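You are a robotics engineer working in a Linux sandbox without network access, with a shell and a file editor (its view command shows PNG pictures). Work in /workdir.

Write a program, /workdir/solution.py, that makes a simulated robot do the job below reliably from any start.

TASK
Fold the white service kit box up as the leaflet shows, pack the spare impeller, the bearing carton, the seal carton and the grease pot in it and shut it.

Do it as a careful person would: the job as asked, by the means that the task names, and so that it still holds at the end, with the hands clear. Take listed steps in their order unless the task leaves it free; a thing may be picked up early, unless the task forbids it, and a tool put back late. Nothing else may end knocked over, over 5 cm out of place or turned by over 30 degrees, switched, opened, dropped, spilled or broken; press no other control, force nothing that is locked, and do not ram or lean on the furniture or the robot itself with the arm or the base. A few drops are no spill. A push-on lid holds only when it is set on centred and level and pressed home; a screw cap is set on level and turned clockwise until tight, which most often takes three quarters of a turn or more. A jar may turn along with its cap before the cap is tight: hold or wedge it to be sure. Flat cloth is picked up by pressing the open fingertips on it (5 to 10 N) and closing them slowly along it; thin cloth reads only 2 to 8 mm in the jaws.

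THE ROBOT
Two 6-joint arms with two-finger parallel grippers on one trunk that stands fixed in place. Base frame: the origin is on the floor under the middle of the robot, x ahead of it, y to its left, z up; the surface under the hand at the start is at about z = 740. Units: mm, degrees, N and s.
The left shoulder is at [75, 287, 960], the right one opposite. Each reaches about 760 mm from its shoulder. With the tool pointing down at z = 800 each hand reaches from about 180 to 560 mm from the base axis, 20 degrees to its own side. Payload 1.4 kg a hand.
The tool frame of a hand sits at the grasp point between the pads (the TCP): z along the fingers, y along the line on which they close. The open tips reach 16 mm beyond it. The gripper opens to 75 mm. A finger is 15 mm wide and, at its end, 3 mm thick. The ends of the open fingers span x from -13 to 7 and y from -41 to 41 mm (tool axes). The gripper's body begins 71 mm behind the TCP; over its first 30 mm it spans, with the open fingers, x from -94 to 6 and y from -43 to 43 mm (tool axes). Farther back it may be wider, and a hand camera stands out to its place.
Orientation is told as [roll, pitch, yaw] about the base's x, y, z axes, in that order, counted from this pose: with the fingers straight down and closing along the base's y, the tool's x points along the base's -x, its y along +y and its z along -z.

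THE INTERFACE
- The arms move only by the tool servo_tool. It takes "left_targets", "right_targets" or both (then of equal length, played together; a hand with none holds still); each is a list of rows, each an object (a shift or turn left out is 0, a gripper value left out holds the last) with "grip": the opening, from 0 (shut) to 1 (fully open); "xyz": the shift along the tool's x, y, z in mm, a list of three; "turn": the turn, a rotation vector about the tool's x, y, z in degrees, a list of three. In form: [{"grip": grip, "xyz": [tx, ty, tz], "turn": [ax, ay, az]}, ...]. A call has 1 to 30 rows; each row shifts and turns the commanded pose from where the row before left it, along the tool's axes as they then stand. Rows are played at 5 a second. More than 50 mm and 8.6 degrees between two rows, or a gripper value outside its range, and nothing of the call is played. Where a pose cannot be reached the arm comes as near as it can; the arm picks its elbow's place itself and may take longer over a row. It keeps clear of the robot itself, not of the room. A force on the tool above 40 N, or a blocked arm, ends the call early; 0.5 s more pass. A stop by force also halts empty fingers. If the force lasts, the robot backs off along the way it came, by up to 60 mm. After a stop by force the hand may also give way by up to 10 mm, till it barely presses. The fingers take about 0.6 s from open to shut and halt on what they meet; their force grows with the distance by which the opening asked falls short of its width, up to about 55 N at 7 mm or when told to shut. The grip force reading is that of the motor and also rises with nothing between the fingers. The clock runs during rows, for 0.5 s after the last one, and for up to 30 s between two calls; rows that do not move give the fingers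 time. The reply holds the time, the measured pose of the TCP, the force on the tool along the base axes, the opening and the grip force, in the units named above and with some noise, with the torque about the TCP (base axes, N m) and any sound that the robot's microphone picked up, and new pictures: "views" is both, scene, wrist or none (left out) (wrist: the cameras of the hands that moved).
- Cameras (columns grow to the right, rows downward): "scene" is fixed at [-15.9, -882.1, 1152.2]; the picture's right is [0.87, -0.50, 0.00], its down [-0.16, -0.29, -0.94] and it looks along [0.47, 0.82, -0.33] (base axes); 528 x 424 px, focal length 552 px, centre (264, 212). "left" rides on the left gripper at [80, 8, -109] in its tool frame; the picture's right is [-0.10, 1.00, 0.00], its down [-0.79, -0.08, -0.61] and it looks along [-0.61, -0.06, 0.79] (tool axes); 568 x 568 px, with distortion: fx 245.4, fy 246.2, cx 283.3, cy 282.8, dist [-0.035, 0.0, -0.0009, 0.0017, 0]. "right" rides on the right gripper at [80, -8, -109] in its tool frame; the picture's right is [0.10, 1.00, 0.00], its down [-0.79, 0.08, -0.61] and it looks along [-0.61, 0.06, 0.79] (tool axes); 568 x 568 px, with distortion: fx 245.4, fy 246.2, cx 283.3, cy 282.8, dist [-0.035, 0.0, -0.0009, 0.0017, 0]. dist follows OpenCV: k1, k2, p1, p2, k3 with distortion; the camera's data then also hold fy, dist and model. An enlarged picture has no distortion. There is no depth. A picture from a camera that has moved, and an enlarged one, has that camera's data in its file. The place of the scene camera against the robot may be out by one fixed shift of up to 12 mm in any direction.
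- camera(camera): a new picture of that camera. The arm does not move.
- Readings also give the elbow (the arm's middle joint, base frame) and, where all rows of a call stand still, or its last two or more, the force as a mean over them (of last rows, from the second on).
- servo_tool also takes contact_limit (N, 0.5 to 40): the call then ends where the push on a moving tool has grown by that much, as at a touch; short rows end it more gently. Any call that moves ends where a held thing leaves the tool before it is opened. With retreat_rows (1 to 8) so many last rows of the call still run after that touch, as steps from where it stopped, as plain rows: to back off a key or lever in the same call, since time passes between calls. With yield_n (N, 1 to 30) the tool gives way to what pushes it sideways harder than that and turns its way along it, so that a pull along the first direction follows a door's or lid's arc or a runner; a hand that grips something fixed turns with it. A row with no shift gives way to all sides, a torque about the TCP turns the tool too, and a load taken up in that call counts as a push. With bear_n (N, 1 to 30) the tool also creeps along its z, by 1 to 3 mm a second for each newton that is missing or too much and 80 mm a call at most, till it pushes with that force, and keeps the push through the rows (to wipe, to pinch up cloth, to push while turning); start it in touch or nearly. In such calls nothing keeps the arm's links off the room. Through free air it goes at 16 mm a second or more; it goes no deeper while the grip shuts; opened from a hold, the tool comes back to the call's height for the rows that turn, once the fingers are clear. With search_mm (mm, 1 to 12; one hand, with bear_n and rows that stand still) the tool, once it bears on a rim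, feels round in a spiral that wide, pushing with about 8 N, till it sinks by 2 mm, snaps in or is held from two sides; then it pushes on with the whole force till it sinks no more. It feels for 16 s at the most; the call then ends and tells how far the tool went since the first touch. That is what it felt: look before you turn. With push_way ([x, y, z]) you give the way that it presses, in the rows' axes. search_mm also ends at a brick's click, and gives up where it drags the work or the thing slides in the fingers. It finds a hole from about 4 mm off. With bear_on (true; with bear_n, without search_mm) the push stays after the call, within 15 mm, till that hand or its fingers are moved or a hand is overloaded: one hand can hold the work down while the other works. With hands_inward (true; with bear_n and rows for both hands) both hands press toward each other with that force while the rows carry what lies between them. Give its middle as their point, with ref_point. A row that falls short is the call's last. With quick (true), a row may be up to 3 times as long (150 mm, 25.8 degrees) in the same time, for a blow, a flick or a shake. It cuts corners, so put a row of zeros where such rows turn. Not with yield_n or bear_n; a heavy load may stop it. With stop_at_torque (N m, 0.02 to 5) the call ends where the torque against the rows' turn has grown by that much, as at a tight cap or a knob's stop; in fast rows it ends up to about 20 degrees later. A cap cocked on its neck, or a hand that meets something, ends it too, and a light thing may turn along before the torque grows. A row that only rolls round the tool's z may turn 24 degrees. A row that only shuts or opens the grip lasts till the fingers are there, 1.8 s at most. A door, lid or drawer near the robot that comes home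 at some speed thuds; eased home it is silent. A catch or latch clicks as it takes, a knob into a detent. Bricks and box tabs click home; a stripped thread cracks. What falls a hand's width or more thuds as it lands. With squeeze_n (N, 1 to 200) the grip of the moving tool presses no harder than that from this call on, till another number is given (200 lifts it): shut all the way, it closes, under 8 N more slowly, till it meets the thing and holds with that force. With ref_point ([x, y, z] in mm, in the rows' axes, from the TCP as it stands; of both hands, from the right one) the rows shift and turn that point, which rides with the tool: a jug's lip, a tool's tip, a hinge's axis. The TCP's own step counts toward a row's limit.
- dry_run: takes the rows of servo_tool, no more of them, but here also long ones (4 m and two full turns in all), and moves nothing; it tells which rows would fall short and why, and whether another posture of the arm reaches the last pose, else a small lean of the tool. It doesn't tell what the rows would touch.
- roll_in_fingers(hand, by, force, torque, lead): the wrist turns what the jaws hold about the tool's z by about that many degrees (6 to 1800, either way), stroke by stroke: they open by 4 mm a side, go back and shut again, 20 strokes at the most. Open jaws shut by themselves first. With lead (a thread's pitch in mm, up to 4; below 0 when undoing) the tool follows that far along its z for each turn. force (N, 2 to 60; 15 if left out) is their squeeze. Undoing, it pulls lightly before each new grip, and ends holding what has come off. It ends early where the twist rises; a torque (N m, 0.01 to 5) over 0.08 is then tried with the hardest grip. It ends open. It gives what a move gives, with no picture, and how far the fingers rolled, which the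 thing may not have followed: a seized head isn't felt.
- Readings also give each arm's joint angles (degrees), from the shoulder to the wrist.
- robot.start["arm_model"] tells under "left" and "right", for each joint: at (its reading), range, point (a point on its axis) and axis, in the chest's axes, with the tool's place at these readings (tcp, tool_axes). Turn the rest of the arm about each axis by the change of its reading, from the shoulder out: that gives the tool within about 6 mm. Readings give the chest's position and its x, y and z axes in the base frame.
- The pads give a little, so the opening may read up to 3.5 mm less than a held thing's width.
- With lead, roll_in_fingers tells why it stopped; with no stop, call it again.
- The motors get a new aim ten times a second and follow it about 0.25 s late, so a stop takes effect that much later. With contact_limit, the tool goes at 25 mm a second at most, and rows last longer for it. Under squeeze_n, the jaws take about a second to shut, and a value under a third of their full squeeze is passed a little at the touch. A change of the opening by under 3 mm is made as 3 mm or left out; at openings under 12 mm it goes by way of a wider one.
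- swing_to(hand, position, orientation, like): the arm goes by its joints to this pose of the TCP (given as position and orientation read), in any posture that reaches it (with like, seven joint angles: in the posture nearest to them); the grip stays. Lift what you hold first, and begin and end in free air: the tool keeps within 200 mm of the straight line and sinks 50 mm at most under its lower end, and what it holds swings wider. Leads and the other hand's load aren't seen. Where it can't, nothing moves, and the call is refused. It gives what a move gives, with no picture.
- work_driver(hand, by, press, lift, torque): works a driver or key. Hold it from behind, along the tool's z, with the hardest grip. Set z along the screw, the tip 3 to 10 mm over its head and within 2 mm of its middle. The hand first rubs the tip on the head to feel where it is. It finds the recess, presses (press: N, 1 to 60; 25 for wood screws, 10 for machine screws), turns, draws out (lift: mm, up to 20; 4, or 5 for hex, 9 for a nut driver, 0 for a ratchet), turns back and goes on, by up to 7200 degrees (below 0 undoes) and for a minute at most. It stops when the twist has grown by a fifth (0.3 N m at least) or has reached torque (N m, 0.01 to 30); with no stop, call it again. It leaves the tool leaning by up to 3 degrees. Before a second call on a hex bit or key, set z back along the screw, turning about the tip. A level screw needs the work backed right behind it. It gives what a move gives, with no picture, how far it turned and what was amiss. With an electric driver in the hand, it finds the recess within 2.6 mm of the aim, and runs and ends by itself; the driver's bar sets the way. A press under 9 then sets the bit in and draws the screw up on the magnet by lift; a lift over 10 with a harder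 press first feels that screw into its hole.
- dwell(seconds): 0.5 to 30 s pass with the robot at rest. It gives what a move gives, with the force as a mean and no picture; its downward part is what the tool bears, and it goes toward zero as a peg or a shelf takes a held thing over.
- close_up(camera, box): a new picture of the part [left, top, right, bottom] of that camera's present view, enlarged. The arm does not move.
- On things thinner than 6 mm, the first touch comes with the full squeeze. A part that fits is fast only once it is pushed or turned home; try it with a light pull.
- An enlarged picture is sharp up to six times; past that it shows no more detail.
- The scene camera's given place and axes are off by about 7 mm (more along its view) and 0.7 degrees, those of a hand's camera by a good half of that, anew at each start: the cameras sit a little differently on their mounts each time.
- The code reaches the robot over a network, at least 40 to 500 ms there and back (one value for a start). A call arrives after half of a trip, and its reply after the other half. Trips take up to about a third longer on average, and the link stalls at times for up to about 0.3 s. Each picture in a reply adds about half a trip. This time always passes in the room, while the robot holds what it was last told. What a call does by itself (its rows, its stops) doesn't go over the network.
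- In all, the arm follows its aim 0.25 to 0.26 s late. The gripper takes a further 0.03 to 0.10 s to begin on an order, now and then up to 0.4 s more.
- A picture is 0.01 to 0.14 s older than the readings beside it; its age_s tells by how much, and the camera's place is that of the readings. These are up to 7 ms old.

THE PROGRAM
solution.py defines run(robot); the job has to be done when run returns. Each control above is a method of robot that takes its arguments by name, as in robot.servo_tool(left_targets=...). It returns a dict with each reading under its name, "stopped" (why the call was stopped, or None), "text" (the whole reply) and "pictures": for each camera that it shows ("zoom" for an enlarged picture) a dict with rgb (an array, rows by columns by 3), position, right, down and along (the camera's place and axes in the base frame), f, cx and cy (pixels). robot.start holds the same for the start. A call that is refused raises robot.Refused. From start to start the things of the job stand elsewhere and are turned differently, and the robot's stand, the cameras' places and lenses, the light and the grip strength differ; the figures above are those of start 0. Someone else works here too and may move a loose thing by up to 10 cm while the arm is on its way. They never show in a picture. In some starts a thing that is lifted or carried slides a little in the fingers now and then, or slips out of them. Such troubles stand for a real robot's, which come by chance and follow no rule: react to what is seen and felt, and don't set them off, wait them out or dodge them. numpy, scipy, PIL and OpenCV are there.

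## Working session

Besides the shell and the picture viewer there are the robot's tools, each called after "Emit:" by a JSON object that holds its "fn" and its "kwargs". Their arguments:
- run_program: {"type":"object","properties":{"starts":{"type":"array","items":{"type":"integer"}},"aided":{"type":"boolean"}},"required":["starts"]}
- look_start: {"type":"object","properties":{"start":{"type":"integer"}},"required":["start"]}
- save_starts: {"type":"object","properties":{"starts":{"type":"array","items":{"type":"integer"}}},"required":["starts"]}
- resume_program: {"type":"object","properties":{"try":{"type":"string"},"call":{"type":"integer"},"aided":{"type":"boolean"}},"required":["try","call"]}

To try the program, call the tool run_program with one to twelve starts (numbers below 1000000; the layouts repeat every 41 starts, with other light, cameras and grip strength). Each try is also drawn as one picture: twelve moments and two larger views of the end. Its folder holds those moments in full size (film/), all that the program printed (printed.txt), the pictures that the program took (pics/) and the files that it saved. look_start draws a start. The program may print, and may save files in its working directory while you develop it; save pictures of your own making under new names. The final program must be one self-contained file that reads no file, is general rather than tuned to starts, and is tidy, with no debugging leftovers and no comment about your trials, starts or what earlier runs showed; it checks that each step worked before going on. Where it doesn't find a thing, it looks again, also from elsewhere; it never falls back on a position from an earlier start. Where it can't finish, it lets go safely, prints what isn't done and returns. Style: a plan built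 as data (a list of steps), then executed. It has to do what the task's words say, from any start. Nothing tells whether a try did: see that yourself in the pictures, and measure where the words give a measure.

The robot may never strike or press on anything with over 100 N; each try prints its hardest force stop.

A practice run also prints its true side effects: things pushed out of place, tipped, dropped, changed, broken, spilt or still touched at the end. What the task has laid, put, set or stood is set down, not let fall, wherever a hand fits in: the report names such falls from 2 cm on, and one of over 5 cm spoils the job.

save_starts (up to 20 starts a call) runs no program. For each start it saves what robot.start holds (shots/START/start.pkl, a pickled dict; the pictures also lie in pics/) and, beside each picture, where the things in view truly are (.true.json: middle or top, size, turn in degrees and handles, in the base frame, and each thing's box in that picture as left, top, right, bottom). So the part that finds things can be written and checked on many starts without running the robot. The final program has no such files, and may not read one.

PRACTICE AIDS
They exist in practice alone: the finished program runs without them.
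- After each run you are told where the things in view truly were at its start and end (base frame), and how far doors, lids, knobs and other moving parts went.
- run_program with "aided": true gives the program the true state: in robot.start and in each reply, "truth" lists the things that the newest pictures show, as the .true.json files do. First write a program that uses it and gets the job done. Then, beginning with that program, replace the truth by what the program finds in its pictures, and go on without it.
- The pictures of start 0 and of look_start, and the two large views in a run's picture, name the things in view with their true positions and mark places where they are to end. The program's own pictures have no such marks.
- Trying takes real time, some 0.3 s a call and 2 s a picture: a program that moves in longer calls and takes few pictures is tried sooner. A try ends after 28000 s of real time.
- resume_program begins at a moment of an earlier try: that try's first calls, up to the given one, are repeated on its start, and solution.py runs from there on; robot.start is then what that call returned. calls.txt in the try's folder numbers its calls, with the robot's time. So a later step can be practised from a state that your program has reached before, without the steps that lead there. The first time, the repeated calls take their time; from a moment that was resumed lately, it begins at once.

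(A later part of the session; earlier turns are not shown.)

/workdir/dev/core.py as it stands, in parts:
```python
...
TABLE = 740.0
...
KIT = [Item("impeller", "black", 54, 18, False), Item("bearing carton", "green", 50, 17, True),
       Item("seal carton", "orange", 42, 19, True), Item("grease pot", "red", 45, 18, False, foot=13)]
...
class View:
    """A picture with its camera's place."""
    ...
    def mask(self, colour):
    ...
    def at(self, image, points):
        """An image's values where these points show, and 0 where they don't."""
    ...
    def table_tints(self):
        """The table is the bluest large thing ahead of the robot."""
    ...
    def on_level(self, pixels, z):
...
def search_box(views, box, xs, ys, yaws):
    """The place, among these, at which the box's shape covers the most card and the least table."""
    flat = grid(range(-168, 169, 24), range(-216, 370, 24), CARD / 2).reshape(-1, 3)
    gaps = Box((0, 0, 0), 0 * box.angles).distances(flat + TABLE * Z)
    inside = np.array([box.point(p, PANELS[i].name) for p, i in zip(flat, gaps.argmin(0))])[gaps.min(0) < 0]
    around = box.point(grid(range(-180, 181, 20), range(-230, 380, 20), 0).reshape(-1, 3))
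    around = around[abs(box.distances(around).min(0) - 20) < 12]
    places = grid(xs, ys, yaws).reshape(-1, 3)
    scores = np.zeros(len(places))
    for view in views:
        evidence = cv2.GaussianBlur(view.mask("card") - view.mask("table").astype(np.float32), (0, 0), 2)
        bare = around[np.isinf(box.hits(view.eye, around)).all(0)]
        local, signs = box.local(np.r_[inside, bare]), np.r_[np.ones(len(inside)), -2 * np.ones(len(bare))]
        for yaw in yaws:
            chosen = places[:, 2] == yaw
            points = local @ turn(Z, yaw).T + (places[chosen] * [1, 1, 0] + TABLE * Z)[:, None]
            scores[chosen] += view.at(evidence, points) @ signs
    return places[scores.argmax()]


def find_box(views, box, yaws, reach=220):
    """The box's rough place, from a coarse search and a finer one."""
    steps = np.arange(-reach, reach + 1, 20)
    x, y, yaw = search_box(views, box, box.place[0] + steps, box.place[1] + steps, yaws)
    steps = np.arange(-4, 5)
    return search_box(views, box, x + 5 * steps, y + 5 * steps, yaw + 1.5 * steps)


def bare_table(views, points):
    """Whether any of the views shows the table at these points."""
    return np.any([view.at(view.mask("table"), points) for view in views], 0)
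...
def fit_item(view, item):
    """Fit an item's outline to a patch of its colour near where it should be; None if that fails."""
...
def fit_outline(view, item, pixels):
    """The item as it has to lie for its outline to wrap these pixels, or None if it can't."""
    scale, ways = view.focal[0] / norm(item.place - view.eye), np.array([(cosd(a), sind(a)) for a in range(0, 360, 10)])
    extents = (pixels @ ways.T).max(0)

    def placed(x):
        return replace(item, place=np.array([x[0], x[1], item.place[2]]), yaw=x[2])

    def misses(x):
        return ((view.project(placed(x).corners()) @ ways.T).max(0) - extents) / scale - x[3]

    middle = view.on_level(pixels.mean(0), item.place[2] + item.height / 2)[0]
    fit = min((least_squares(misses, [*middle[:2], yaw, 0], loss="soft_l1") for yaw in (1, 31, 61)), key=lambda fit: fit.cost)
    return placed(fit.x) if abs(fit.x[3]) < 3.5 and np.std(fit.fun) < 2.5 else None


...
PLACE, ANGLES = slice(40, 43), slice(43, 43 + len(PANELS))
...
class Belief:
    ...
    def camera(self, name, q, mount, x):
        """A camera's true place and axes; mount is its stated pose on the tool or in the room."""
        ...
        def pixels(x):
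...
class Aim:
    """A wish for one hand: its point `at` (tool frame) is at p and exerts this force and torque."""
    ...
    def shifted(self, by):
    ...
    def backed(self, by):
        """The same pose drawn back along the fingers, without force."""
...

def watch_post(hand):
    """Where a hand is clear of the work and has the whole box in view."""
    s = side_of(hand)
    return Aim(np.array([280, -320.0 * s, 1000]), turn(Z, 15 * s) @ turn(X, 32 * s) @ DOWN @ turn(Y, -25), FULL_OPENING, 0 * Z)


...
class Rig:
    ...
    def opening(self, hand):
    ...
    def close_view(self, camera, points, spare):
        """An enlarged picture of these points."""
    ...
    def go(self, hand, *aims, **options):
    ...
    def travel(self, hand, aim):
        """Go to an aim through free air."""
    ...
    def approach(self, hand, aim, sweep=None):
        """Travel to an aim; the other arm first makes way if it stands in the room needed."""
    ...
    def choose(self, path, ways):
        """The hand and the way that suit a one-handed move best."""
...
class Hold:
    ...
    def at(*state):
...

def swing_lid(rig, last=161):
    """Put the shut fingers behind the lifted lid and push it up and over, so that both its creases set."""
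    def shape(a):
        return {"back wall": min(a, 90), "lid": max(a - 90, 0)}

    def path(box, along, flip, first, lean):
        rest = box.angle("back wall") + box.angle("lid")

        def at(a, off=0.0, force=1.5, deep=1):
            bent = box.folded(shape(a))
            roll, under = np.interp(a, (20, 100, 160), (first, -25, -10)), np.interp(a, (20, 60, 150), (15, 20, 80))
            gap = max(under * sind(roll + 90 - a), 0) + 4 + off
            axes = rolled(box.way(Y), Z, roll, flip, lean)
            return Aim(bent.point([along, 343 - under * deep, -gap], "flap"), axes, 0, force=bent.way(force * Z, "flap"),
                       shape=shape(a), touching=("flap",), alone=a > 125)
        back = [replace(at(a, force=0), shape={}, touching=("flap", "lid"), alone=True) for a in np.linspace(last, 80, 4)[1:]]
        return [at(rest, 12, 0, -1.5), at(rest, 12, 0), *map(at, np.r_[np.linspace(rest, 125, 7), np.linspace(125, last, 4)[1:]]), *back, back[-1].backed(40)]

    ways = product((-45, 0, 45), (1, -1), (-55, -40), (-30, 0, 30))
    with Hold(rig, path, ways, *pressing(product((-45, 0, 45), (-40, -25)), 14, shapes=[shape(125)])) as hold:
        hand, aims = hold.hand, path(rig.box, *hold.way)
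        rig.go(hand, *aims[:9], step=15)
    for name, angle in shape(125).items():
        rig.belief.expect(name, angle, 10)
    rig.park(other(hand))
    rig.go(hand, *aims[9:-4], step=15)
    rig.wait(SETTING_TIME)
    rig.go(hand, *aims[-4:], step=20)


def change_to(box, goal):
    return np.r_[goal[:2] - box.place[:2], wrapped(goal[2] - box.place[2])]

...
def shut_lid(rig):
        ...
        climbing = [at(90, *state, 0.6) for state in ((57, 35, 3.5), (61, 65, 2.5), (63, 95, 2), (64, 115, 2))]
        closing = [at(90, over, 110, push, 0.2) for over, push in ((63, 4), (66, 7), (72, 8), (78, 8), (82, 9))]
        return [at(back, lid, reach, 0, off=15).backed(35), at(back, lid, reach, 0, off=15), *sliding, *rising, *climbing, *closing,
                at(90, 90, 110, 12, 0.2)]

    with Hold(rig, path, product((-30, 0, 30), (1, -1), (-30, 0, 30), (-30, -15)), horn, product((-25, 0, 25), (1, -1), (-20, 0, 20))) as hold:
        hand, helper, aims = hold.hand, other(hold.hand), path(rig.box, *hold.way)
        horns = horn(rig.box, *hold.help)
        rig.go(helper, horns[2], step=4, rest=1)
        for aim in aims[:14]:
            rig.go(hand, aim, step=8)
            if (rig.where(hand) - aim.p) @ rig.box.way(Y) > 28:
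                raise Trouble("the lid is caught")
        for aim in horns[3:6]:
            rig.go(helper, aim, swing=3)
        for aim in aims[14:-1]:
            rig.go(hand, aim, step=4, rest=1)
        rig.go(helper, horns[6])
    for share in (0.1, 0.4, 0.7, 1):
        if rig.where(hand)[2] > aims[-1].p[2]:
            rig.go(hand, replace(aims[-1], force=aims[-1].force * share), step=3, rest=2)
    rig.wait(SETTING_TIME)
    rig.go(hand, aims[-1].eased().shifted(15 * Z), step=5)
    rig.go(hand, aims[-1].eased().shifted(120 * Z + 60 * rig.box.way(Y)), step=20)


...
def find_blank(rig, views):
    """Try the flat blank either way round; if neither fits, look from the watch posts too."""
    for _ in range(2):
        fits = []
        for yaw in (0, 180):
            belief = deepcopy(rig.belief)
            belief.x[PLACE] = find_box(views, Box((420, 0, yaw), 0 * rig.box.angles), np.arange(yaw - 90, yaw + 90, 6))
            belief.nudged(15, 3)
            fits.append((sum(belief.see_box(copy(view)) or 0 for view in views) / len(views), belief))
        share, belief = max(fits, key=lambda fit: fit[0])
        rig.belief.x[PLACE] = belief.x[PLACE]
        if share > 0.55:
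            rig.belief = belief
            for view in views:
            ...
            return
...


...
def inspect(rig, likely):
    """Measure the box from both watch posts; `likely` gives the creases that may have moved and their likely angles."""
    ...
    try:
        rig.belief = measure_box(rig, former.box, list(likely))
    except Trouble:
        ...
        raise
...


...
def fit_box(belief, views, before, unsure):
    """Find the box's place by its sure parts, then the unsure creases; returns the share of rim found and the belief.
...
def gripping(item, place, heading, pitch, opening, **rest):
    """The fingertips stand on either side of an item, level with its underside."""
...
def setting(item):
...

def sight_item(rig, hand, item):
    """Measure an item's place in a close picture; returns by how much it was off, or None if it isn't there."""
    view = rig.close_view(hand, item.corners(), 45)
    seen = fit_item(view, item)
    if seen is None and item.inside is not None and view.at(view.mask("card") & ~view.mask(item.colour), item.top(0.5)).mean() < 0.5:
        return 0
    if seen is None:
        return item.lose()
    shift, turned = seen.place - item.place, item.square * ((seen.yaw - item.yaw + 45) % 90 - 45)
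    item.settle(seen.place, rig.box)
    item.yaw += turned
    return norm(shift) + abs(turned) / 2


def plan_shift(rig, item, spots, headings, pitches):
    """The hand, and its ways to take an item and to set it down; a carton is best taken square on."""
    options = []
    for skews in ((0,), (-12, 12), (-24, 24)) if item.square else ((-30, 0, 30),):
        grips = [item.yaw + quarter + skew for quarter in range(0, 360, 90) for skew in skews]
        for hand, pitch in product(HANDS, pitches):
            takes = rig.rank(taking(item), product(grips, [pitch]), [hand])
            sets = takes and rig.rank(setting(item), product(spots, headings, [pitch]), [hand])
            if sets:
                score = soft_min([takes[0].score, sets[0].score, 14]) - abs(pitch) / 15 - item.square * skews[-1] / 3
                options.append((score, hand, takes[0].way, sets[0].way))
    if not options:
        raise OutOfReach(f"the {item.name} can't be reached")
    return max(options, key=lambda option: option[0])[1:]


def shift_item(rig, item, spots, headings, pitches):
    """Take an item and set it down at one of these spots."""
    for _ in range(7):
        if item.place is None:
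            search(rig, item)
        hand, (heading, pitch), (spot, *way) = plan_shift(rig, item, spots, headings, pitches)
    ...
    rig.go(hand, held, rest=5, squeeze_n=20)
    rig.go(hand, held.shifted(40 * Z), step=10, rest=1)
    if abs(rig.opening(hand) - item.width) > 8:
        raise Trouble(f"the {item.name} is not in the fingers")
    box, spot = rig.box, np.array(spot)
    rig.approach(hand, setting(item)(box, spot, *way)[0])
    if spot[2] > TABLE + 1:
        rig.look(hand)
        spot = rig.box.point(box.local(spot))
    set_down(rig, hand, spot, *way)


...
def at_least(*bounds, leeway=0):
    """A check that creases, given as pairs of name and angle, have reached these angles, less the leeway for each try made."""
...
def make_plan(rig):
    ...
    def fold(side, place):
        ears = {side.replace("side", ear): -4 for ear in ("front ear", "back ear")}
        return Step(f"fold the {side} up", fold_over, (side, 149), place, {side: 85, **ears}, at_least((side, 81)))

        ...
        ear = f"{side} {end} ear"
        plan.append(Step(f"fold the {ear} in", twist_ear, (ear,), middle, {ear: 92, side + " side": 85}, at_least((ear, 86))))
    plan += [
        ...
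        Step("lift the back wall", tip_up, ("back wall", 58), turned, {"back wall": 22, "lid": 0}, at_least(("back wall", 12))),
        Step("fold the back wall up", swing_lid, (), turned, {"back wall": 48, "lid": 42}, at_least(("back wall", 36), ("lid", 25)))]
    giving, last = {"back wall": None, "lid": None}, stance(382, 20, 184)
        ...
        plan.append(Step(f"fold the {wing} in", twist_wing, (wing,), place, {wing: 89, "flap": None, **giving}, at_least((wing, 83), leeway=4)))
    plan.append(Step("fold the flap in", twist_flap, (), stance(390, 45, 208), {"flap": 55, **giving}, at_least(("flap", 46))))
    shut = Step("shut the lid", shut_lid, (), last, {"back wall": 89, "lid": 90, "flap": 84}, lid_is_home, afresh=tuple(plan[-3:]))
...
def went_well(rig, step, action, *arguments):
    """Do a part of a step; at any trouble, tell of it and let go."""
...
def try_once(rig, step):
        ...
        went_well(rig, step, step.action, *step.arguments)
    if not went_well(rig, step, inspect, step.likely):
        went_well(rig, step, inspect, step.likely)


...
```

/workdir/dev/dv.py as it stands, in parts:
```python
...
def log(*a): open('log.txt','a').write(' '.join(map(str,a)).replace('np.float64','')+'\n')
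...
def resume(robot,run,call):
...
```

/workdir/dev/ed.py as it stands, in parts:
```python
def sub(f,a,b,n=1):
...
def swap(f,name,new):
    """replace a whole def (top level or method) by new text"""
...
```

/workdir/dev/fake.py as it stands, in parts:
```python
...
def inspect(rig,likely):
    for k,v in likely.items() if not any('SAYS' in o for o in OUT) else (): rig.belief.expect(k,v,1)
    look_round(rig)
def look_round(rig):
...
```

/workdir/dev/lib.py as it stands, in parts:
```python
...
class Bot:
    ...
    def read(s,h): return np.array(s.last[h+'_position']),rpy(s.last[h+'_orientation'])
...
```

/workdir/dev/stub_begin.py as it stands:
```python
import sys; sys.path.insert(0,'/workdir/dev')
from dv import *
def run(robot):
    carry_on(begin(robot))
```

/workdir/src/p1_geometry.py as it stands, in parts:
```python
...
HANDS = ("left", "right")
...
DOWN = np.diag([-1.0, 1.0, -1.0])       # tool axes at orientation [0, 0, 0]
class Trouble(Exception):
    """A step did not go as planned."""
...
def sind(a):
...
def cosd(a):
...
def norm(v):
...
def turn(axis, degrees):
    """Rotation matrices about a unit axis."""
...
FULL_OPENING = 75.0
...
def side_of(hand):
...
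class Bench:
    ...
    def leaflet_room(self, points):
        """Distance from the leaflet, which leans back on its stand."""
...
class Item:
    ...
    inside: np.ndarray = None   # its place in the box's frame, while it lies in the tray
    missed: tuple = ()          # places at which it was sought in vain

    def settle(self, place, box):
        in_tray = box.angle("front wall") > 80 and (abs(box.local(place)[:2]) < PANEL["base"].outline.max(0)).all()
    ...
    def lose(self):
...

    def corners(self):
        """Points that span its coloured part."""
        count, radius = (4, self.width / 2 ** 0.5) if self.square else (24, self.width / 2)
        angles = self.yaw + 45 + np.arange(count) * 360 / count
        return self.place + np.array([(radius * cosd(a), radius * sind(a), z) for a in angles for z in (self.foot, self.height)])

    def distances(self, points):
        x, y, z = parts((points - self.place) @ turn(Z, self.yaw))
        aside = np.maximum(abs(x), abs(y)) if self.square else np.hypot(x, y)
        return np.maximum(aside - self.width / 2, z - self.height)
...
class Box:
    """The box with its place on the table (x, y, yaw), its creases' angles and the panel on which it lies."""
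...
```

```bash
cd /workdir; cp -r src dev/src_ctx14a; cat > /tmp/e1.py <<'EOF'
import sys; sys.path.insert(0,'/workdir/dev')
from ed import *
# --- items on their edge
sub('p1','''    missed: tuple = ()          # places at which it was sought in vain
''','''    missed: tuple = ()          # places at which it was sought in vain
    on_edge: bool = False
''')
swap('p1','corners',open('/dev/null').read() or '''
    def corners(self):
        """Points that span its coloured part."""
        count, radius = (4, self.width / 2 ** 0.5) if self.square else (24, self.width / 2)
        points = np.array([(radius * cosd(a), radius * sind(a), z) for a in 45 + np.arange(count) * 360 / count for z in (self.foot, self.height)])
        if self.on_edge:
            points = points[:, [0, 2, 1]] + [0, -self.height / 2, self.width / 2]
        return self.place + points @ turn(Z, self.yaw).T
''')
sub('p2','''    middle = view.on_level(pixels.mean(0), item.place[2] + item.height / 2)[0]
    fit = min((least_squares(misses, [*middle[:2], yaw, 0], loss="soft_l1") for yaw in (1, 31, 61)), key=lambda fit: fit.cost)
''','''    middle, yaws = view.on_level(pixels.mean(0), item.corners()[:, 2].mean())[0], range(1, 180 if item.on_edge else 90, 30)
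    fit = min((least_squares(misses, [*middle[:2], yaw, 0], loss="soft_l1") for yaw in yaws), key=lambda fit: fit.cost)
''')
swap('p5','sight_item','''
def sight_item(rig, hand, item):
    """Measure an item's place in a close picture; returns by how much it was off, or None if it doesn't lie there."""
    view = rig.close_view(hand, item.corners(), 45)
    seen = fit_item(view, item)
    if seen is None and item.inside is not None and view.at(view.mask("card") & ~view.mask(item.colour), item.top(0.5)).mean() < 0.5:
        return 0
    if seen is None:
        standing = fit_item(view, replace(item, on_edge=True))
        item.lose()
        if standing:
            item.settle(topple(rig, standing), rig.box)
        return None
    shift, turned = seen.place - item.place, item.square * ((seen.yaw - item.yaw + 45) % 90 - 45)
    item.settle(seen.place, rig.box)
    item.yaw += turned
    return norm(shift) + abs(turned) / 2


def topple(rig, item):
    """Ease an item that stands on its edge over onto its face; returns where it comes to lie."""
    def landing(yaw):
        return item.place + turn(Z, yaw) @ Y * (item.width + item.height) / 2

    def path(box, yaw, heading, pitch):
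        way, top = turn(Z, yaw) @ Y, gripping(item, item.place + (item.width - 9) * Z, heading, pitch, 0)
        return [top.shifted(way * by + height * Z) for by, height in ((-35, 40), (-35, 0), (item.height, 0), (item.height, 40))]

    yaws = [yaw for yaw in (item.yaw, item.yaw + 180) if landing(yaw)[0] > rig.bench.edge + 15]
    hand, way = rig.choose(path, product(yaws, range(0, 360, 45), (0, 20, 40)))
    aims = path(rig.box, *way)
    rig.approach(hand, aims[0])
    rig.go(hand, *aims[1:], step=6)
    return landing(way[0])
''')
sub('p5','''    rig.go(hand, held.shifted(40 * Z), step=10, rest=1)
    if abs(rig.opening(hand) - item.width) > 8:
        raise Trouble(f"the {item.name} is not in the fingers")
    box, spot = rig.box, np.array(spot)
    rig.approach(hand, setting(item)(box, spot, *way)[0])
''','''    box, spot = rig.box, np.array(spot)
    for carry_on in (partial(rig.go, hand, held.shifted(40 * Z), rest=1), partial(rig.approach, hand, setting(item)(box, spot, *way)[0])):
        carry_on()
        if abs(rig.opening(hand) - item.width) > 8:
            raise Trouble(f"the {item.name} is not in the fingers")
''')
EOF
grep -n "def corners" src/p1_geometry.py; sed -n 385,423p src/p1_geometry.py
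```

```text
288:    def corners(self):
396:    def corners(self, names=INDEX):
            changed = [angles.get(panel.name, angle) for panel, angle in zip(PANELS, self.angles)]
            self.variants[key] = Box(angles.get("place", self.place), changed, angles.get("lying", "base"))
        return self.variants[key]

    def point(self, uvz, panel="base"):
        i = INDEX[panel]
        return np.asarray(uvz, float) @ self.turns[i].T + self.shifts[i]

    def way(self, uvz, panel="base"):
        return self.turns[INDEX[panel]] @ np.asarray(uvz, float)

    def corners(self, names=INDEX):
        return np.concatenate([self.point(PANEL[name].corners, name) for name in names])

    def local(self, point):
        return (point - self.origin) @ self.axes

    def beyond_rims(self, local):
        """How far points given in each panel's own frame lie outside its outline."""
        return (local @ RIM_NORMALS - RIM_LEVELS[:, None]).max(2)

    def hits(self, eye, points):
        """For each panel and each ray from the eye, where they meet: 1 is at the point, inf is never."""
        start, ray = (eye - self.shifts)[:, None] @ self.turns, (points - eye) @ self.turns
        t = (CARD / 2 - start[..., 2]) / np.where(abs(ray[..., 2]) < 1e-6, 1e-6, ray[..., 2])
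        return np.where((self.beyond_rims(start + ray * t[..., None]) <= 0) & (t > 0), t, np.inf)

    def distances(self, points):
        """Distance of each point from each panel."""
        local = (points - self.shifts[:, None]) @ self.turns
        return np.hypot(np.maximum(self.beyond_rims(local), 0), local[..., 2] - CARD / 2) - CARD / 2

    def clearances(self, points, radii, ignored):
        """How far balls keep from the panels, but for those that each one may ignore; far ones count as 25 mm off."""
        corners, radii = self.corners(), np.broadcast_to(radii, points.shape[:-1])
        near = np.maximum(corners.min(0) - points, points - corners.max(0)).max(-1) < radii + 25
        gaps = np.full(near.shape, 25.0)
        gaps[near] = np.where(np.broadcast_to(ignored, (*near.shape, len(PANELS)))[near].T, 25, self.distances(points[near]) - radii[near]).min(0)
        return np.minimum(gaps, 25)
```

```bash
cd /workdir; python3 - <<'EOF'
s=open('/tmp/e1.py').read()
s=s.replace('''        standing = fit_item(view, replace(item, on_edge=True))
        item.lose()
        if standing:
            item.settle(topple(rig, standing), rig.box)
        return None
''','''        standing = fit_item(view, replace(item, on_edge=True))
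        return item.settle(topple(rig, standing), rig.box) if standing else item.lose()
''')
s=s[:s.index("sub('p5','''    rig.go(hand, held.shifted(40")]
s+='''
sub('p5',"""    if abs(rig.opening(hand) - item.width) > 8:
        raise Trouble(f"the {item.name} is not in the fingers")
    box, spot = rig.box, np.array(spot)
    rig.approach(hand, setting(item)(box, spot, *way)[0])
""","""    check_grip(rig, hand, item)
    box, spot = rig.box, np.array(spot)
    rig.approach(hand, setting(item)(box, spot, *way)[0])
    check_grip(rig, hand, item)
""")
sub('p5',"""def shift_item(""","""def check_grip(rig, hand, item):
    if abs(rig.opening(hand) - item.width) > 8:
        raise Trouble(f"the {item.name} is not in the fingers")


def shift_item(""")
'''
open('/tmp/e1.py','w').write(s)
EOF
python3 /tmp/e1.py
cat > /tmp/e2.py <<'EOF'
import sys; sys.path.insert(0,'/workdir/dev')
from ed import *
# --- finding the box again
sub('p2','''    """The place, among these, at which the box's shape covers the most card and the least table."""''','''    """These places, beginning with those at which the box's shape covers the most card and the least table."""''')
sub('p2','''    return places[scores.argmax()]


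def find_box''','''    return places[np.argsort(-scores)]


def find_box''')
swap('p2','find_box','''
def find_box(views, box, yaws, reach=220):
    """Rough places for the box, the likeliest first, each from a coarse search and a finer one."""
    coarse, fine = np.arange(-reach, reach + 1, 20), np.arange(-4, 5)
    places = search_box(views, box, box.place[0] + coarse, box.place[1] + coarse, yaws)
    while len(places):
        x, y, yaw = places[0]
        yield search_box(views, box, x + 5 * fine, y + 5 * fine, yaw + 1.5 * fine)[0]
        places = places[norm((places - places[0]) * [1, 1, 3]) > 60]
''')
sub('p5','''belief.x[PLACE] = find_box(views, Box((420, 0, yaw), 0 * rig.box.angles), np.arange(yaw - 90, yaw + 90, 6))''',
 '''belief.x[PLACE] = next(find_box(views, Box((420, 0, yaw), 0 * rig.box.angles), np.arange(yaw - 90, yaw + 90, 6)))''')
swap('p5','look_round','''
def park_both(rig, ahead=0):
    for hand in sorted(HANDS, key=lambda hand: -rig.aim[hand].p[2]):
        rig.park(hand, ahead)


def look_round(rig, ahead=0):
    """Whole pictures from both watch posts and from the fixed camera."""
    park_both(rig, ahead)
    return [rig.view(camera) for camera in (*HANDS, "scene")]
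''')
swap('p5','measure_box','''
def box_guesses(rig):
    """Places at which the box may lie: where it should, then farther and farther afield, at last as seen from elsewhere."""
    box = rig.box
    yield box.place
    for reach, count, ahead in ((60, 1, 0), (220, 3, 0), (220, 3, 100)):
        places = find_box(look_round(rig, ahead), box, box.place[2] + np.arange(-1, 1.01, 20 / reach) * reach / 4, reach)
        yield from islice((place for place in places if rig.bench.leaflet_room(Box(place, box.angles).corners()).min() > -20), count)


def measure_box(rig, before, unsure):
    """The belief that fits the box best; the longer it has been sought, the less is asked of the fit."""
    park_both(rig)
    best = 0.0, None
    for k, place in enumerate(box_guesses(rig)):
        belief = deepcopy(rig.belief)
        belief.x[PLACE] = place
        corners = np.r_[belief.box.corners(), Box(place, before.angles).corners()]
        views = [rig.close_view(hand, corners, 20) for hand in HANDS]
        best = max(best, fit_box(belief, views, before, unsure), key=lambda fit: fit[0])
        if best[0] > 0.7 - 0.03 * k:
            return best[1]
    raise Trouble("the box can't be made out")
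''')
swap('p3','watch_post','''
def watch_post(hand, ahead=0):
    """Where a hand is clear of the work and has the whole box in view."""
    s = side_of(hand)
    return Aim(np.array([280 + ahead, -320.0 * s, 1000]), turn(Z, 15 * s) @ turn(X, 32 * s) @ DOWN @ turn(Y, -25), FULL_OPENING, 0 * Z)
''')
swap('p3','park','''
    def park(self, hand, ahead=0):
        if norm(self.aim[hand].tcp - watch_post(hand, ahead).tcp) > 1:
            self.travel(hand, watch_post(hand, ahead))
''')
sub('p6','''    if not went_well(rig, step, inspect, step.likely):
        went_well(rig, step, inspect, step.likely)
''','''    if not any(went_well(rig, step, inspect, step.likely) for _ in range(3)):
        raise Trouble("the box is lost from sight")
''')
# --- leeway
sub('p6','at_least((ear, 86))','at_least((ear, 86), leeway=3)')
sub('p6','at_least((side, 81))','at_least((side, 81), leeway=2)')
sub('p6','at_least(("back wall", 36), ("lid", 25))','at_least(("back wall", 36), ("lid", 25), leeway=2)')
sub('p6','at_least(("flap", 46))','at_least(("flap", 46), leeway=2)')
# --- shutting
sub('p4','rig.go(helper, horns[2], step=4, rest=1)','rig.go(helper, horns[2], step=4, rest=1, persist=3)')
sub('p4','rig.go(hand, aim, step=8)\n            if (rig.where','rig.go(hand, aim, step=8, persist=3)\n            if (rig.where')
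sub('p4','rig.go(helper, aim, swing=3)','rig.go(helper, aim, swing=3, persist=3)')
sub('p4','''            rig.go(hand, aim, step=4, rest=1)
        rig.go(helper, horns[6])''','''            rig.go(hand, aim, step=4, rest=1, persist=3)
        rig.go(helper, horns[6], persist=3)''')
# --- swing
sub('p4','np.interp(a, (20, 60, 150), (15, 20, 80))','np.interp(a, (20, 60, 130, 160), (15, 20, 45, 80))')
sub('p4','def swing_lid(rig, last=161):','def swing_lid(rig, helped=130, last=161):')
sub('p4','alone=a > 125','alone=a > helped')
sub('p4','np.r_[np.linspace(rest, 125, 7), np.linspace(125, last, 4)[1:]]','np.r_[np.linspace(rest, helped, 7), np.linspace(helped, last, 4)[1:]]')
sub('p4','shapes=[shape(125)]','shapes=[shape(helped)]')
sub('p4','shape(125).items()','shape(helped).items()')
sub('p4','''so that both its creases set."""''','''so that both its creases set.

    The other hand holds the tray until the lid comes down over it; from then on the tray slides a little."""''')
sub('p4','''    rig.go(hand, *aims[-4:], step=20)


def change_to''','''    rig.go(hand, *aims[-4:], step=20)
    rig.belief.x[PLACE] -= 35 * rig.box.way(Y)


def change_to''')
EOF
python3 /tmp/e2.py; python3 dev/build.py; grep -n "corners\[" -n src/p1_geometry.py; cat dev/fake.py | head -50; ls runs | tail -14
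```

```text
"""offline dry run of the whole plan: ideal arms, no pictures. usage: fake.py STARTS [first last]"""
import sys; sys.path.insert(0,'/workdir/dev')
from core import *
import core,pickle,time,traceback,json,glob
np.set_printoptions(precision=0,suppress=True,linewidth=170)
f0=lambda v:','.join(f'{c:.0f}' for c in v)
def truth(s):
    T={}
    for f in glob.glob(f'/workdir/shots/{s}/pics/*.true.json'):
        d=json.load(open(f))
        for t in (d if isinstance(d,list) else d['things']): T[t['name']]=t
    return T
BENCH={**pickle.load(open('/workdir/dev/bench0.pkl','rb')),**pickle.load(open('/workdir/dev/bench1.pkl','rb'))}
class FR:
    def __init__(s,n): s.start=pickle.load(open(f'/workdir/shots/{n}/start.pkl','rb')); s.start['pictures']={}
    def dwell(s,seconds): s.t+=seconds; return s.start
    t=0
OUT=[]
def who():
    f=sys._getframe(2)
    while f.f_code.co_name in ('go','move','track','land','play','travel','approach','park'): f=f.f_back
    return f.f_code.co_name+str(f.f_lineno)
class FRig(Rig):
    def link_angles(s,hand):
        if hand in s.aim: a=s.aim[hand]; return s.belief.link_angles(hand,a.tcp,a.axes)
        return joints_for(hand,*s.read_pose(hand))
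    def opening(s,hand): return s.aim[hand].opening if hand in s.aim else 75
    def look(s,hand): s.robot.t+=1
    def play(s,poses,rows_per_call,persist=0,**o):
        n=len(next(iter(poses.values()))); s.robot.t+=.2*n+1
        C={h:arm_capsules(h,np.array([joints_for(h,p,a) for p,a,g in poses[h]] if h in poses else [joints_for(h,*s.command[h])]*n),np.array([g for p,a,g in poses[h]]) if h in poses else np.full(n,s.opening(h))) for h in HANDS}
        w=who(); g=arm_gaps(C['left'],C['right']).min()
        if g<LEAST_GAP-2: OUT.append(f'{w}:gap{g:.0f}')
        for h in poses:
            b=body_room(C[h]).min(); l=(s.bench.leaflet_room(beads(C[h]))-BEAD_RADII).min()
            if b<-2: OUT.append(f'{w}:body{b:.0f}')
            if l<-5: OUT.append(f'{w}:leaf{l:.0f}')
            s.command[h]=poses[h][-1][:2]
def inspect(rig,likely):
    for k,v in likely.items() if not any('SAYS' in o for o in OUT) else (): rig.belief.expect(k,v,1)
    look_round(rig)
def look_round(rig):
    for hand in sorted(HANDS,key=lambda hand:-rig.aim[hand].p[2]): rig.park(hand)
    rig.robot.t+=2; return []
core.inspect=inspect; core.look_round=look_round; core.spot_items=lambda rig,views:0; core.sight_item=lambda rig,hand,item:0
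core.print=lambda *a: OUT.append('SAYS '+' '.join(map(str,a)).split(': ')[-1][:50])
for name in ('carry','drag','set_aside'):
    def wrap(f,name=name):
        def g(rig,*a):
            r=f(rig,*a); OUT.append(name[0]+(f0(rig.box.place) if name!='set_aside' else ':'+a[0].name[:3])); return r
087_start26
087_start6
088_start114
088_start40
088_start69
088_start70
088_start72
088_start74
088_start75
088_start77
088_start78
088_start79
088_start80
088_start83
```

```bash
cd /workdir; sed -i 's/^def look_round(rig):/def look_round(rig,ahead=0):/' dev/fake.py; (timeout 500 python3 dev/fake.py '[0,2,9]' 2>&1 | tail -30 | cut -c1-220); ls runs/088_start40/pics | tail -12; cat runs/088_start40/pics/699_zoom.json; cat runs/088_start40/printed.txt | tail -5
```

```text
== 0 e188 L624,-110,-12 @428,18,-175 |0 s:imp s:bea s:gre d419,37,-180 |2 c364,30,-173 |15 c382,20,-176 sim1380 cpu57
== 2 e184 L660,110,-12 @347,-36,-4 |0 s:imp s:gre d427,-35,0 |2 c364,-65,0 |3 c364,-30,-7 |10 s:imp c415,20,20 |15 c382,-20,-4 sim1416 cpu49
== 9 e164 L572,100,-4 @279,80,161 |0 s:gre d408,30,174 |1 d382,35,165 |2 c364,30,187 |3 c352,30,187 |4 s:sea c385,25,180 |15 c382,20,184 sim1429 cpu69
991_scene.json
991_scene.png
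993_zoom.json
993_zoom.png
995_left.json
995_left.png
996_right.json
996_right.png
997_scene.json
997_scene.png
999_zoom.json
999_zoom.png
{"position": [485.4, -378.5, 822.4], "right": [-0.1861, 0.9777, -0.0971], "down": [0.1391, 0.124, 0.9825], "along": [0.9727, 0.1694, -0.159], "f": 680.8, "cx": 294.7, "cy": 499.2, "age_s": 0.037}pack the seal carton: the seal carton can't be made out
pack the seal carton: the seal carton can't be made out
pack the seal carton: the seal carton can't be made out
pack the seal carton: the seal carton can't be made out
Not done: pack the seal carton, pack the grease pot, shut the lid
```

```bash
cd /workdir; cat > /tmp/t2.py <<'EOF'
import sys; sys.path.insert(0,'/workdir/dev')
from core import *
import json,glob
from PIL import Image
def load(f):
    d=json.load(open(f[:-4]+'.json')); d['rgb']=np.array(Image.open(f).convert('RGB')); return View(d)
tb={c:load(f'runs/088_start40/pics/000_{c}.png').table_tints() for c in HANDS} if glob.glob('runs/088_start40/pics/000_left.png') else None
print(tb)
fs=sorted(glob.glob('runs/088_start40/pics/*_zoom.png'),key=lambda f:int(f.split('/')[-1].split('_')[0]))
fs=[f for f in fs if int(f.split('/')[-1].split('_')[0])>=690][:14]
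for f in fs:
    v=load(f); v.table=tb['right'] if v.eye[1]<0 else tb['left']; v.arms=np.zeros(v.rgb.shape[:2],bool)
    m=v.mask('orange')
    if m.sum()<300: print(f,'none'); continue
    p=v.on_level(np.argwhere(m)[:,::-1].mean(0),TABLE+10)[0]; it=replace(KIT[2],place=np.array([p[0],p[1],TABLE]))
    a=fit_item(v,it); b=fit_item(v,replace(it,on_edge=True))
    print(f[-14:],p.round(),a and (a.place.round(),round(a.yaw)),b and (b.place.round(),round(b.yaw)))
EOF
ls runs/088_start40/pics | head -4; python3 /tmp/t2.py
```

```text
000_left.json
000_left.png
000_right.json
000_right.png
{'left': array([-0.08586121,  0.0664897 ,  5.0458875 ], dtype=float32), 'right': array([-0.12956786,  0.08940649,  4.9158483 ], dtype=float32)}
runs/088_start40/pics/690_zoom.png none
s/693_zoom.png [ 690. -439.  750.] None None
runs/088_start40/pics/694_zoom.png none
s/699_zoom.png [ 651. -352.  750.] None None
s/705_zoom.png [ 653. -351.  750.] None None
s/711_zoom.png [ 652. -351.  750.] None None
s/717_zoom.png [ 654. -352.  750.] None None
s/723_zoom.png [ 652. -351.  750.] None None
s/729_zoom.png [ 668. -348.  750.] None None
s/735_zoom.png [ 667. -349.  750.] None None
s/740_zoom.png [ 688. -438.  750.] None None
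runs/088_start40/pics/741_zoom.png none
s/746_zoom.png [ 668. -349.  750.] None None
s/752_zoom.png [ 668. -349.  750.] None None
```

View /workdir/runs/088_start40/pics/699_zoom.png

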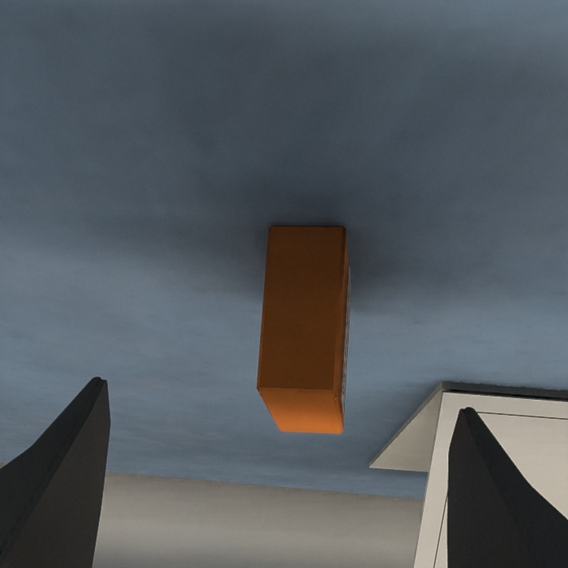

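```bash
cd /workdir; ls runs | grep 087; for d in runs/087_start6 runs/087_start26; do echo $d; grep -E "^(STEP|END|FAILED)" $d/log.txt | tail -9 | tr '\n' ';'; echo; ls $d/ck | sort -n | tr '\n' ' '; echo; done; ls dev/stub*; cat dev/stub_res* 2>/dev/null | head -20
```

```text
087_start10
087_start14
087_start15
087_start16
087_start18
087_start21
087_start22
087_start23
087_start24
087_start25
087_start26
087_start6
runs/087_start6
STEP 566 fold the right wing in;STEP 601 fold the flap in;STEP 646 set the tray square;STEP 660 pack the impeller;STEP 678 pack the bearing carton;STEP 697 pack the seal carton;STEP 717 pack the grease pot;STEP 737 shut the lid;END 780 1728.5;
45.pkl 102.pkl 122.pkl 151.pkl 163.pkl 181.pkl 193.pkl 222.pkl 234.pkl 252.pkl 270.pkl 288.pkl 306.pkl 328.pkl 356.pkl 392.pkl 431.pkl 467.pkl 479.pkl 500.pkl 522.pkl 544.pkl 566.pkl 578.pkl 601.pkl 613.pkl 646.pkl 658.pkl 660.pkl 678.pkl 697.pkl 717.pkl 737.pkl 780.pkl 
runs/087_start26
STEP 434 fold the right wing in;STEP 469 fold the flap in;STEP 503 set the tray square;STEP 517 pack the impeller;STEP 536 pack the bearing carton;STEP 557 pack the seal carton;STEP 595 pack the grease pot;STEP 614 shut the lid;END 828 1909.3;
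43.pkl 69.pkl 89.pkl 118.pkl 130.pkl 148.pkl 177.pkl 189.pkl 207.pkl 225.pkl 243.pkl 261.pkl 279.pkl 310.pkl 347.pkl 360.pkl 378.pkl 400.pkl 412.pkl 434.pkl 446.pkl 469.pkl 481.pkl 503.pkl 515.pkl 517.pkl 536.pkl 557.pkl 576.pkl 595.pkl 614.pkl 633.pkl 635.pkl 637.pkl 649.pkl 671.pkl 683.pkl 702.pkl 721.pkl 723.pkl 725.pkl 737.pkl 759.pkl 771.pkl 790.pkl 828.pkl 
dev/stub_begin.py
```

```bash
cd /workdir; cp solution.py dev/sol_088.py; cat > solution.py <<'EOF'
import sys; sys.path.insert(0,'/workdir/dev')
from dv import *
def stand(rig,item):
    def path(box,heading,p0):
        low=gripping(item,item.place,heading,p0,FULL_OPENING)
        c=item.place+item.height/2*Z
        mid=replace(low,p=c,at=low.axes.T@(c-low.tcp),opening=item.width,bite=12)
        up=replace(mid,p=c+45*Z); tur=replace(up,axes=turn(Z,heading)@DOWN@turn(Y,-(p0+78)),item=None)
        dn=replace(tur,p=item.place+(item.width/2+3)*Z)
        op=replace(dn,opening=75,bite=0)
        return [low.backed(55),low.shifted(28*Z),low,mid,up,tur,dn,op,op.shifted(60*Z)]
    hand,way=rig.choose(path,product([item.yaw+q for q in range(0,360,90)],(-25,-18,-10)))
    rig.approach(hand,path(rig.box,*way)[0]); y=item.yaw; core.sight_item(rig,hand,item)
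    a=path(rig.box,way[0]+item.yaw-y,way[1])
    rig.go(hand,*a[:3],rest=1); rig.go(hand,a[3],rest=5,squeeze_n=30); rig.go(hand,*a[4:7],rest=2); rig.go(hand,a[7],rest=3,squeeze_n=200); rig.go(hand,a[8])
def run(robot):
    rig=resume(robot,'087_start26',517)
    for d in ([-20,130,10],[90,-100,-20]):
        rig.belief.x[PLACE]+=d; core.inspect(rig,{'back wall':None,'lid':None})
    for item in rig.items[:3]:
        try: stand(rig,item)
        except Trouble as t: log('nostand',item.name,t)
    core.inspect(rig,{})
    carry_on(rig,16)
EOF
```

```text
(no output)
```

Emit:
{"fn": "resume_program", "kwargs": {"try": "087_start26", "call": 517, "aided": true}}

```text
start 26: the program ran to its end; ended at 1598 s after 180 calls; force stops 0; side effects: none; picture: runs/089_start26/film.png
truly, at the start (base frame, mm): white service kit box middle [460.0, 41.0, 741.0], turned 174.0 degrees; spare impeller middle [427.0, 385.0, 749.0], turned -167.0 degrees; white service kit box inside top [460.0, 40.0, 743.0], turned 174.0 degrees; bearing carton middle [259.0, 420.0, 748.0], turned -179.0 degrees; seal carton middle [663.0, -337.0, 749.0], turned 12.0 degrees; grease pot middle [389.0, -386.0, 749.0], turned -75.0 degrees; white service kit box right front ear middle [350.0, 166.0, 741.0], turned to -0.0 degrees (shut 90.0, open 0.0); white service kit box right side middle [338.0, 54.0, 741.0], turned to 0.0 degrees (shut 90.0, open 0.0); white service kit box lid flap middle [427.0, -279.0, 741.0], turned to 0.0 degrees (shut 90.0, open 0.0); white service kit box front wall middle [472.0, 153.0, 741.0], turned to -0.0 degrees (shut 90.0, open 0.0); white service kit box wall top middle [475.0, 182.0, 741.0], turned to -0.0 degrees (shut 90.0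, open 0.0); white service kit box inner wall middle [478.0, 210.0, 741.0], turned to -0.0 degrees (shut 90.0, open 0.0); white service kit box right back ear middle [327.0, -57.0, 741.0], turned to 0.0 degrees (shut 90.0, open 0.0); white service kit box right lid wing middle [326.0, -168.0, 741.0], turned to 0.0 degrees (shut 90.0, open 0.0); white service kit box lid middle [437.0, -177.0, 741.0], turned to 0.0 degrees (shut 90.0, open 0.0); white service kit box back wall middle [448.0, -70.0, 741.0], turned to -0.0 degrees (shut 90.0, open 0.0)
truly, at the end (base frame, mm): white service kit box middle [391.0, 28.0, 741.0], turned -170.0 degrees; spare impeller middle [420.0, 65.0, 752.0], turned 114.0 degrees; white service kit box inside top [392.0, 27.0, 743.0], turned -170.0 degrees; bearing carton middle [335.0, 53.0, 751.0], turned 9.0 degrees; seal carton middle [346.0, -11.0, 752.0], turned 101.0 degrees; white service kit box wall top middle [377.0, 111.0, 793.0], turned to 81.2 degrees (shut 90.0, open 0.0); white service kit box front wall middle [376.0, 114.0, 767.0], turned to 89.5 degrees (shut 90.0, open 0.0); white service kit box inner wall middle [378.0, 107.0, 768.0], turned to 98.2 degrees (shut 90.0, open 0.0); white service kit box lid flap middle [378.0, 103.0, 765.0], turned to 84.8 degrees (shut 90.0, open 0.0); white service kit box right back ear middle [338.0, -65.0, 767.0], turned to 89.7 degrees (shut 90.0, open 0.0); white service kit box lid middle [393.0, 21.0, 789.0], turned to 94.7 degrees (shut 90.0, open 0.0); white service kit box back wall middle [406.0, -58.0, 767.0], turned to 87.7 degrees (shut 90.0, open 0.0); white service kit box right side middle [296.0, 12.0, 767.0], turned to 89.7 degrees (shut 90.0, open 0.0); white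 service kit box right lid wing middle [301.0, 8.0, 769.0], turned to 89.3 degrees (shut 90.0, open 0.0); white service kit box left side middle [486.0, 45.0, 767.0], turned to 89.8 degrees (shut 90.0, open 0.0); white service kit box left lid wing middle [483.0, 40.0, 769.0], turned to 89.1 degrees (shut 90.0, open 0.0)
truly, parts that move: white service kit box right front ear turns from 90 (shut) to 0 (open) degrees: -0 at the start, -16.4 to 154.9 on the way, 89.9 at the end; white service kit box right side turns from 90 (shut) to 0 (open) degrees: 0 at the start, 0 to 142.1 on the way, 89.7 at the end; white service kit box lid flap turns from 90 (shut) to 0 (open) degrees: 0 at the start, -17.7 to 100 on the way, 84.8 at the end; white service kit box front wall turns from 90 (shut) to 0 (open) degrees: -0 at the start, -0 to 91.8 on the way, 89.5 at the end; white service kit box wall top turns from 90 (shut) to 0 (open) degrees: -0 at the start, -0.1 to 97.2 on the way, 81.2 at the end; white service kit box inner wall turns from 90 (shut) to 0 (open) degrees: -0 at the start, -0 to 112.2 on the way, 98.2 at the end; white service kit box right back ear turns from 90 (shut) to 0 (open) degrees: 0 at the start, -16.4 to 154.8 on the way, 89.7 at the end; white service kit box right lid wing turns from 90 (shut) to 0 (open) degrees: 0 at the start, 0 to 153.8 on the way, 89.3 at the end
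```

```bash
cd /workdir; grep -E "^(STEP|END|FAILED|SEEN|ITEM|SAYS|ODD|nostand|CRASH|SOUND)|topple|choose" runs/089_start26/log.txt | cut -c1-200; grep -E " (stand|go) " runs/089_start26/log.txt | cut -c1-200 | head -30
```

```text
SEEN 529 t1176 s0.79 BW=32 LID=28 WT=81/88 @387,14,-177 d-6,7,1
SEEN 536 t1176 s0.80 BW=32 LID=28 WT=81/88 @387,14,-177 d-6,6,1
  choose ('left', (90.0, -25))
ITEM 538 impe l off2 @413,393,740 d-14,8 y-13 tilt0
  choose ('left', (90.0, -25))
ITEM 545 bear l off12 @245,423,740 d-14,3 y1 tilt0
nostand seal carton neither arm can do that where things lie
SEEN 554 t1256 s0.78 WT=81/88 @387,14,-177 d-5,7,1
STEP 554 pack the impeller
  choose ('left', ((179.2), 45, 20))
558 topple l@-57,-345,85 e-1,0,-0 r0,0,0 F0,0,2 w0/43 imp426,346,749,164,180
ITEM 558 impe l none @414,351,740 d-12,5 y16 tilt180
ITEM 560 impe l off1 @413,351,740 d-13,5 y16 tilt180
ITEM 573 impe l off10 @419,47,743 d-6,6 y-43 tilt180
SEEN 576 t1328 s0.78 WT=81/88 @391,13,-177 d-6,8,1
STEP 576 pack the bearing carton
  choose ('left', ((181.5), 315, 0))
581 topple l@113,-388,80 e0,1,-1 r0,0,0 F0,1,1 w0/43 bea259,379,748,-179,180
ITEM 581 bear l none @245,384,740 d-14,5 y1 tilt180
ITEM 584 bear l off1 @245,383,740 d-14,4 y1 tilt180
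ITEM 598 bear l off9 @331,44,743 d-6,3 y1 tilt180
SEEN 601 t1393 s0.78 WT=81/88 @389,13,-177 d-8,7,1
STEP 601 pack the seal carton
ITEM 603 seal r off16 @660,-324,740 d-3,13 y2 tilt0
ITEM 605 seal r off1 @660,-325,740 d-3,12 y2 tilt0
ITEM 617 seal r off4 @461,-427,740 d3,9 y2 tilt0
SEEN 620 t1430 s0.76 WT=81/88 @389,13,-177 d-8,7,1
ITEM 622 seal r off1 @462,-427,740 d4,9 y1 tilt0
ITEM 636 seal r off7 @336,-18,743 d-5,6 y1 tilt0
SEEN 639 t1477 s0.75 WT=81/88 @390,13,-177 d-8,7,1
STEP 639 pack the grease pot
ITEM 641 grea r off1 @360,-448,740 d3,7 y-15 tilt0
ITEM 656 grea r off5 @427,-12,743 d-5,7 y17 tilt0
SEEN 659 t1527 s0.77 WT=81/88 @391,13,-177 d-8,7,1
STEP 659 shut the lid
SEEN 697 t1597 s0.81 BW=88 FL=85/67 IW=98/102 LID=95 WT=81/87 @391,28,-170 d-6,6,1
END 697 1597.2
539 stand l@-58,-367,-0 e0,2,-0 r0,-1,-0 F-1,2,-2 w75/0 LS=90
540 stand l@-59,-367,9 e-1,3,-0 r1,0,0 F1,1,-3 w52/28
541 stand l@-59,-366,28 e-1,3,-2 r1,0,-0 F0,1,-2 w52/28 imp427,385,769,-178,78
542 stand l@-59,-367,28 e-1,2,-2 r0,0,-0 F1,0,-0 w74/0 imp426,379,767,179,90
543 stand l@-61,-367,89 e-3,2,-1 r0,1,-0 F0,0,1 w74/0
546 stand l@109,-409,1 e0,2,1 r1,0,0 F0,2,-4 w74/0
547 stand l@107,-408,9 e-1,3,1 r1,0,0 F0,2,-5 w50/29
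548 stand l@109,-408,25 e1,3,-3 r1,0,0 F0,1,-1 w50/29 bea258,419,766,-179,78
549 stand l@108,-409,27 e0,2,-1 r0,1,0 F0,-1,-1 w75/0 bea258,413,765,-179,90
550 stand l@104,-409,89 e-4,2,1 r0,1,0 F0,0,1 w75/0
```

```bash
cd /workdir; cp dev/stub_begin.py solution.py
```

```text
(no output)
```

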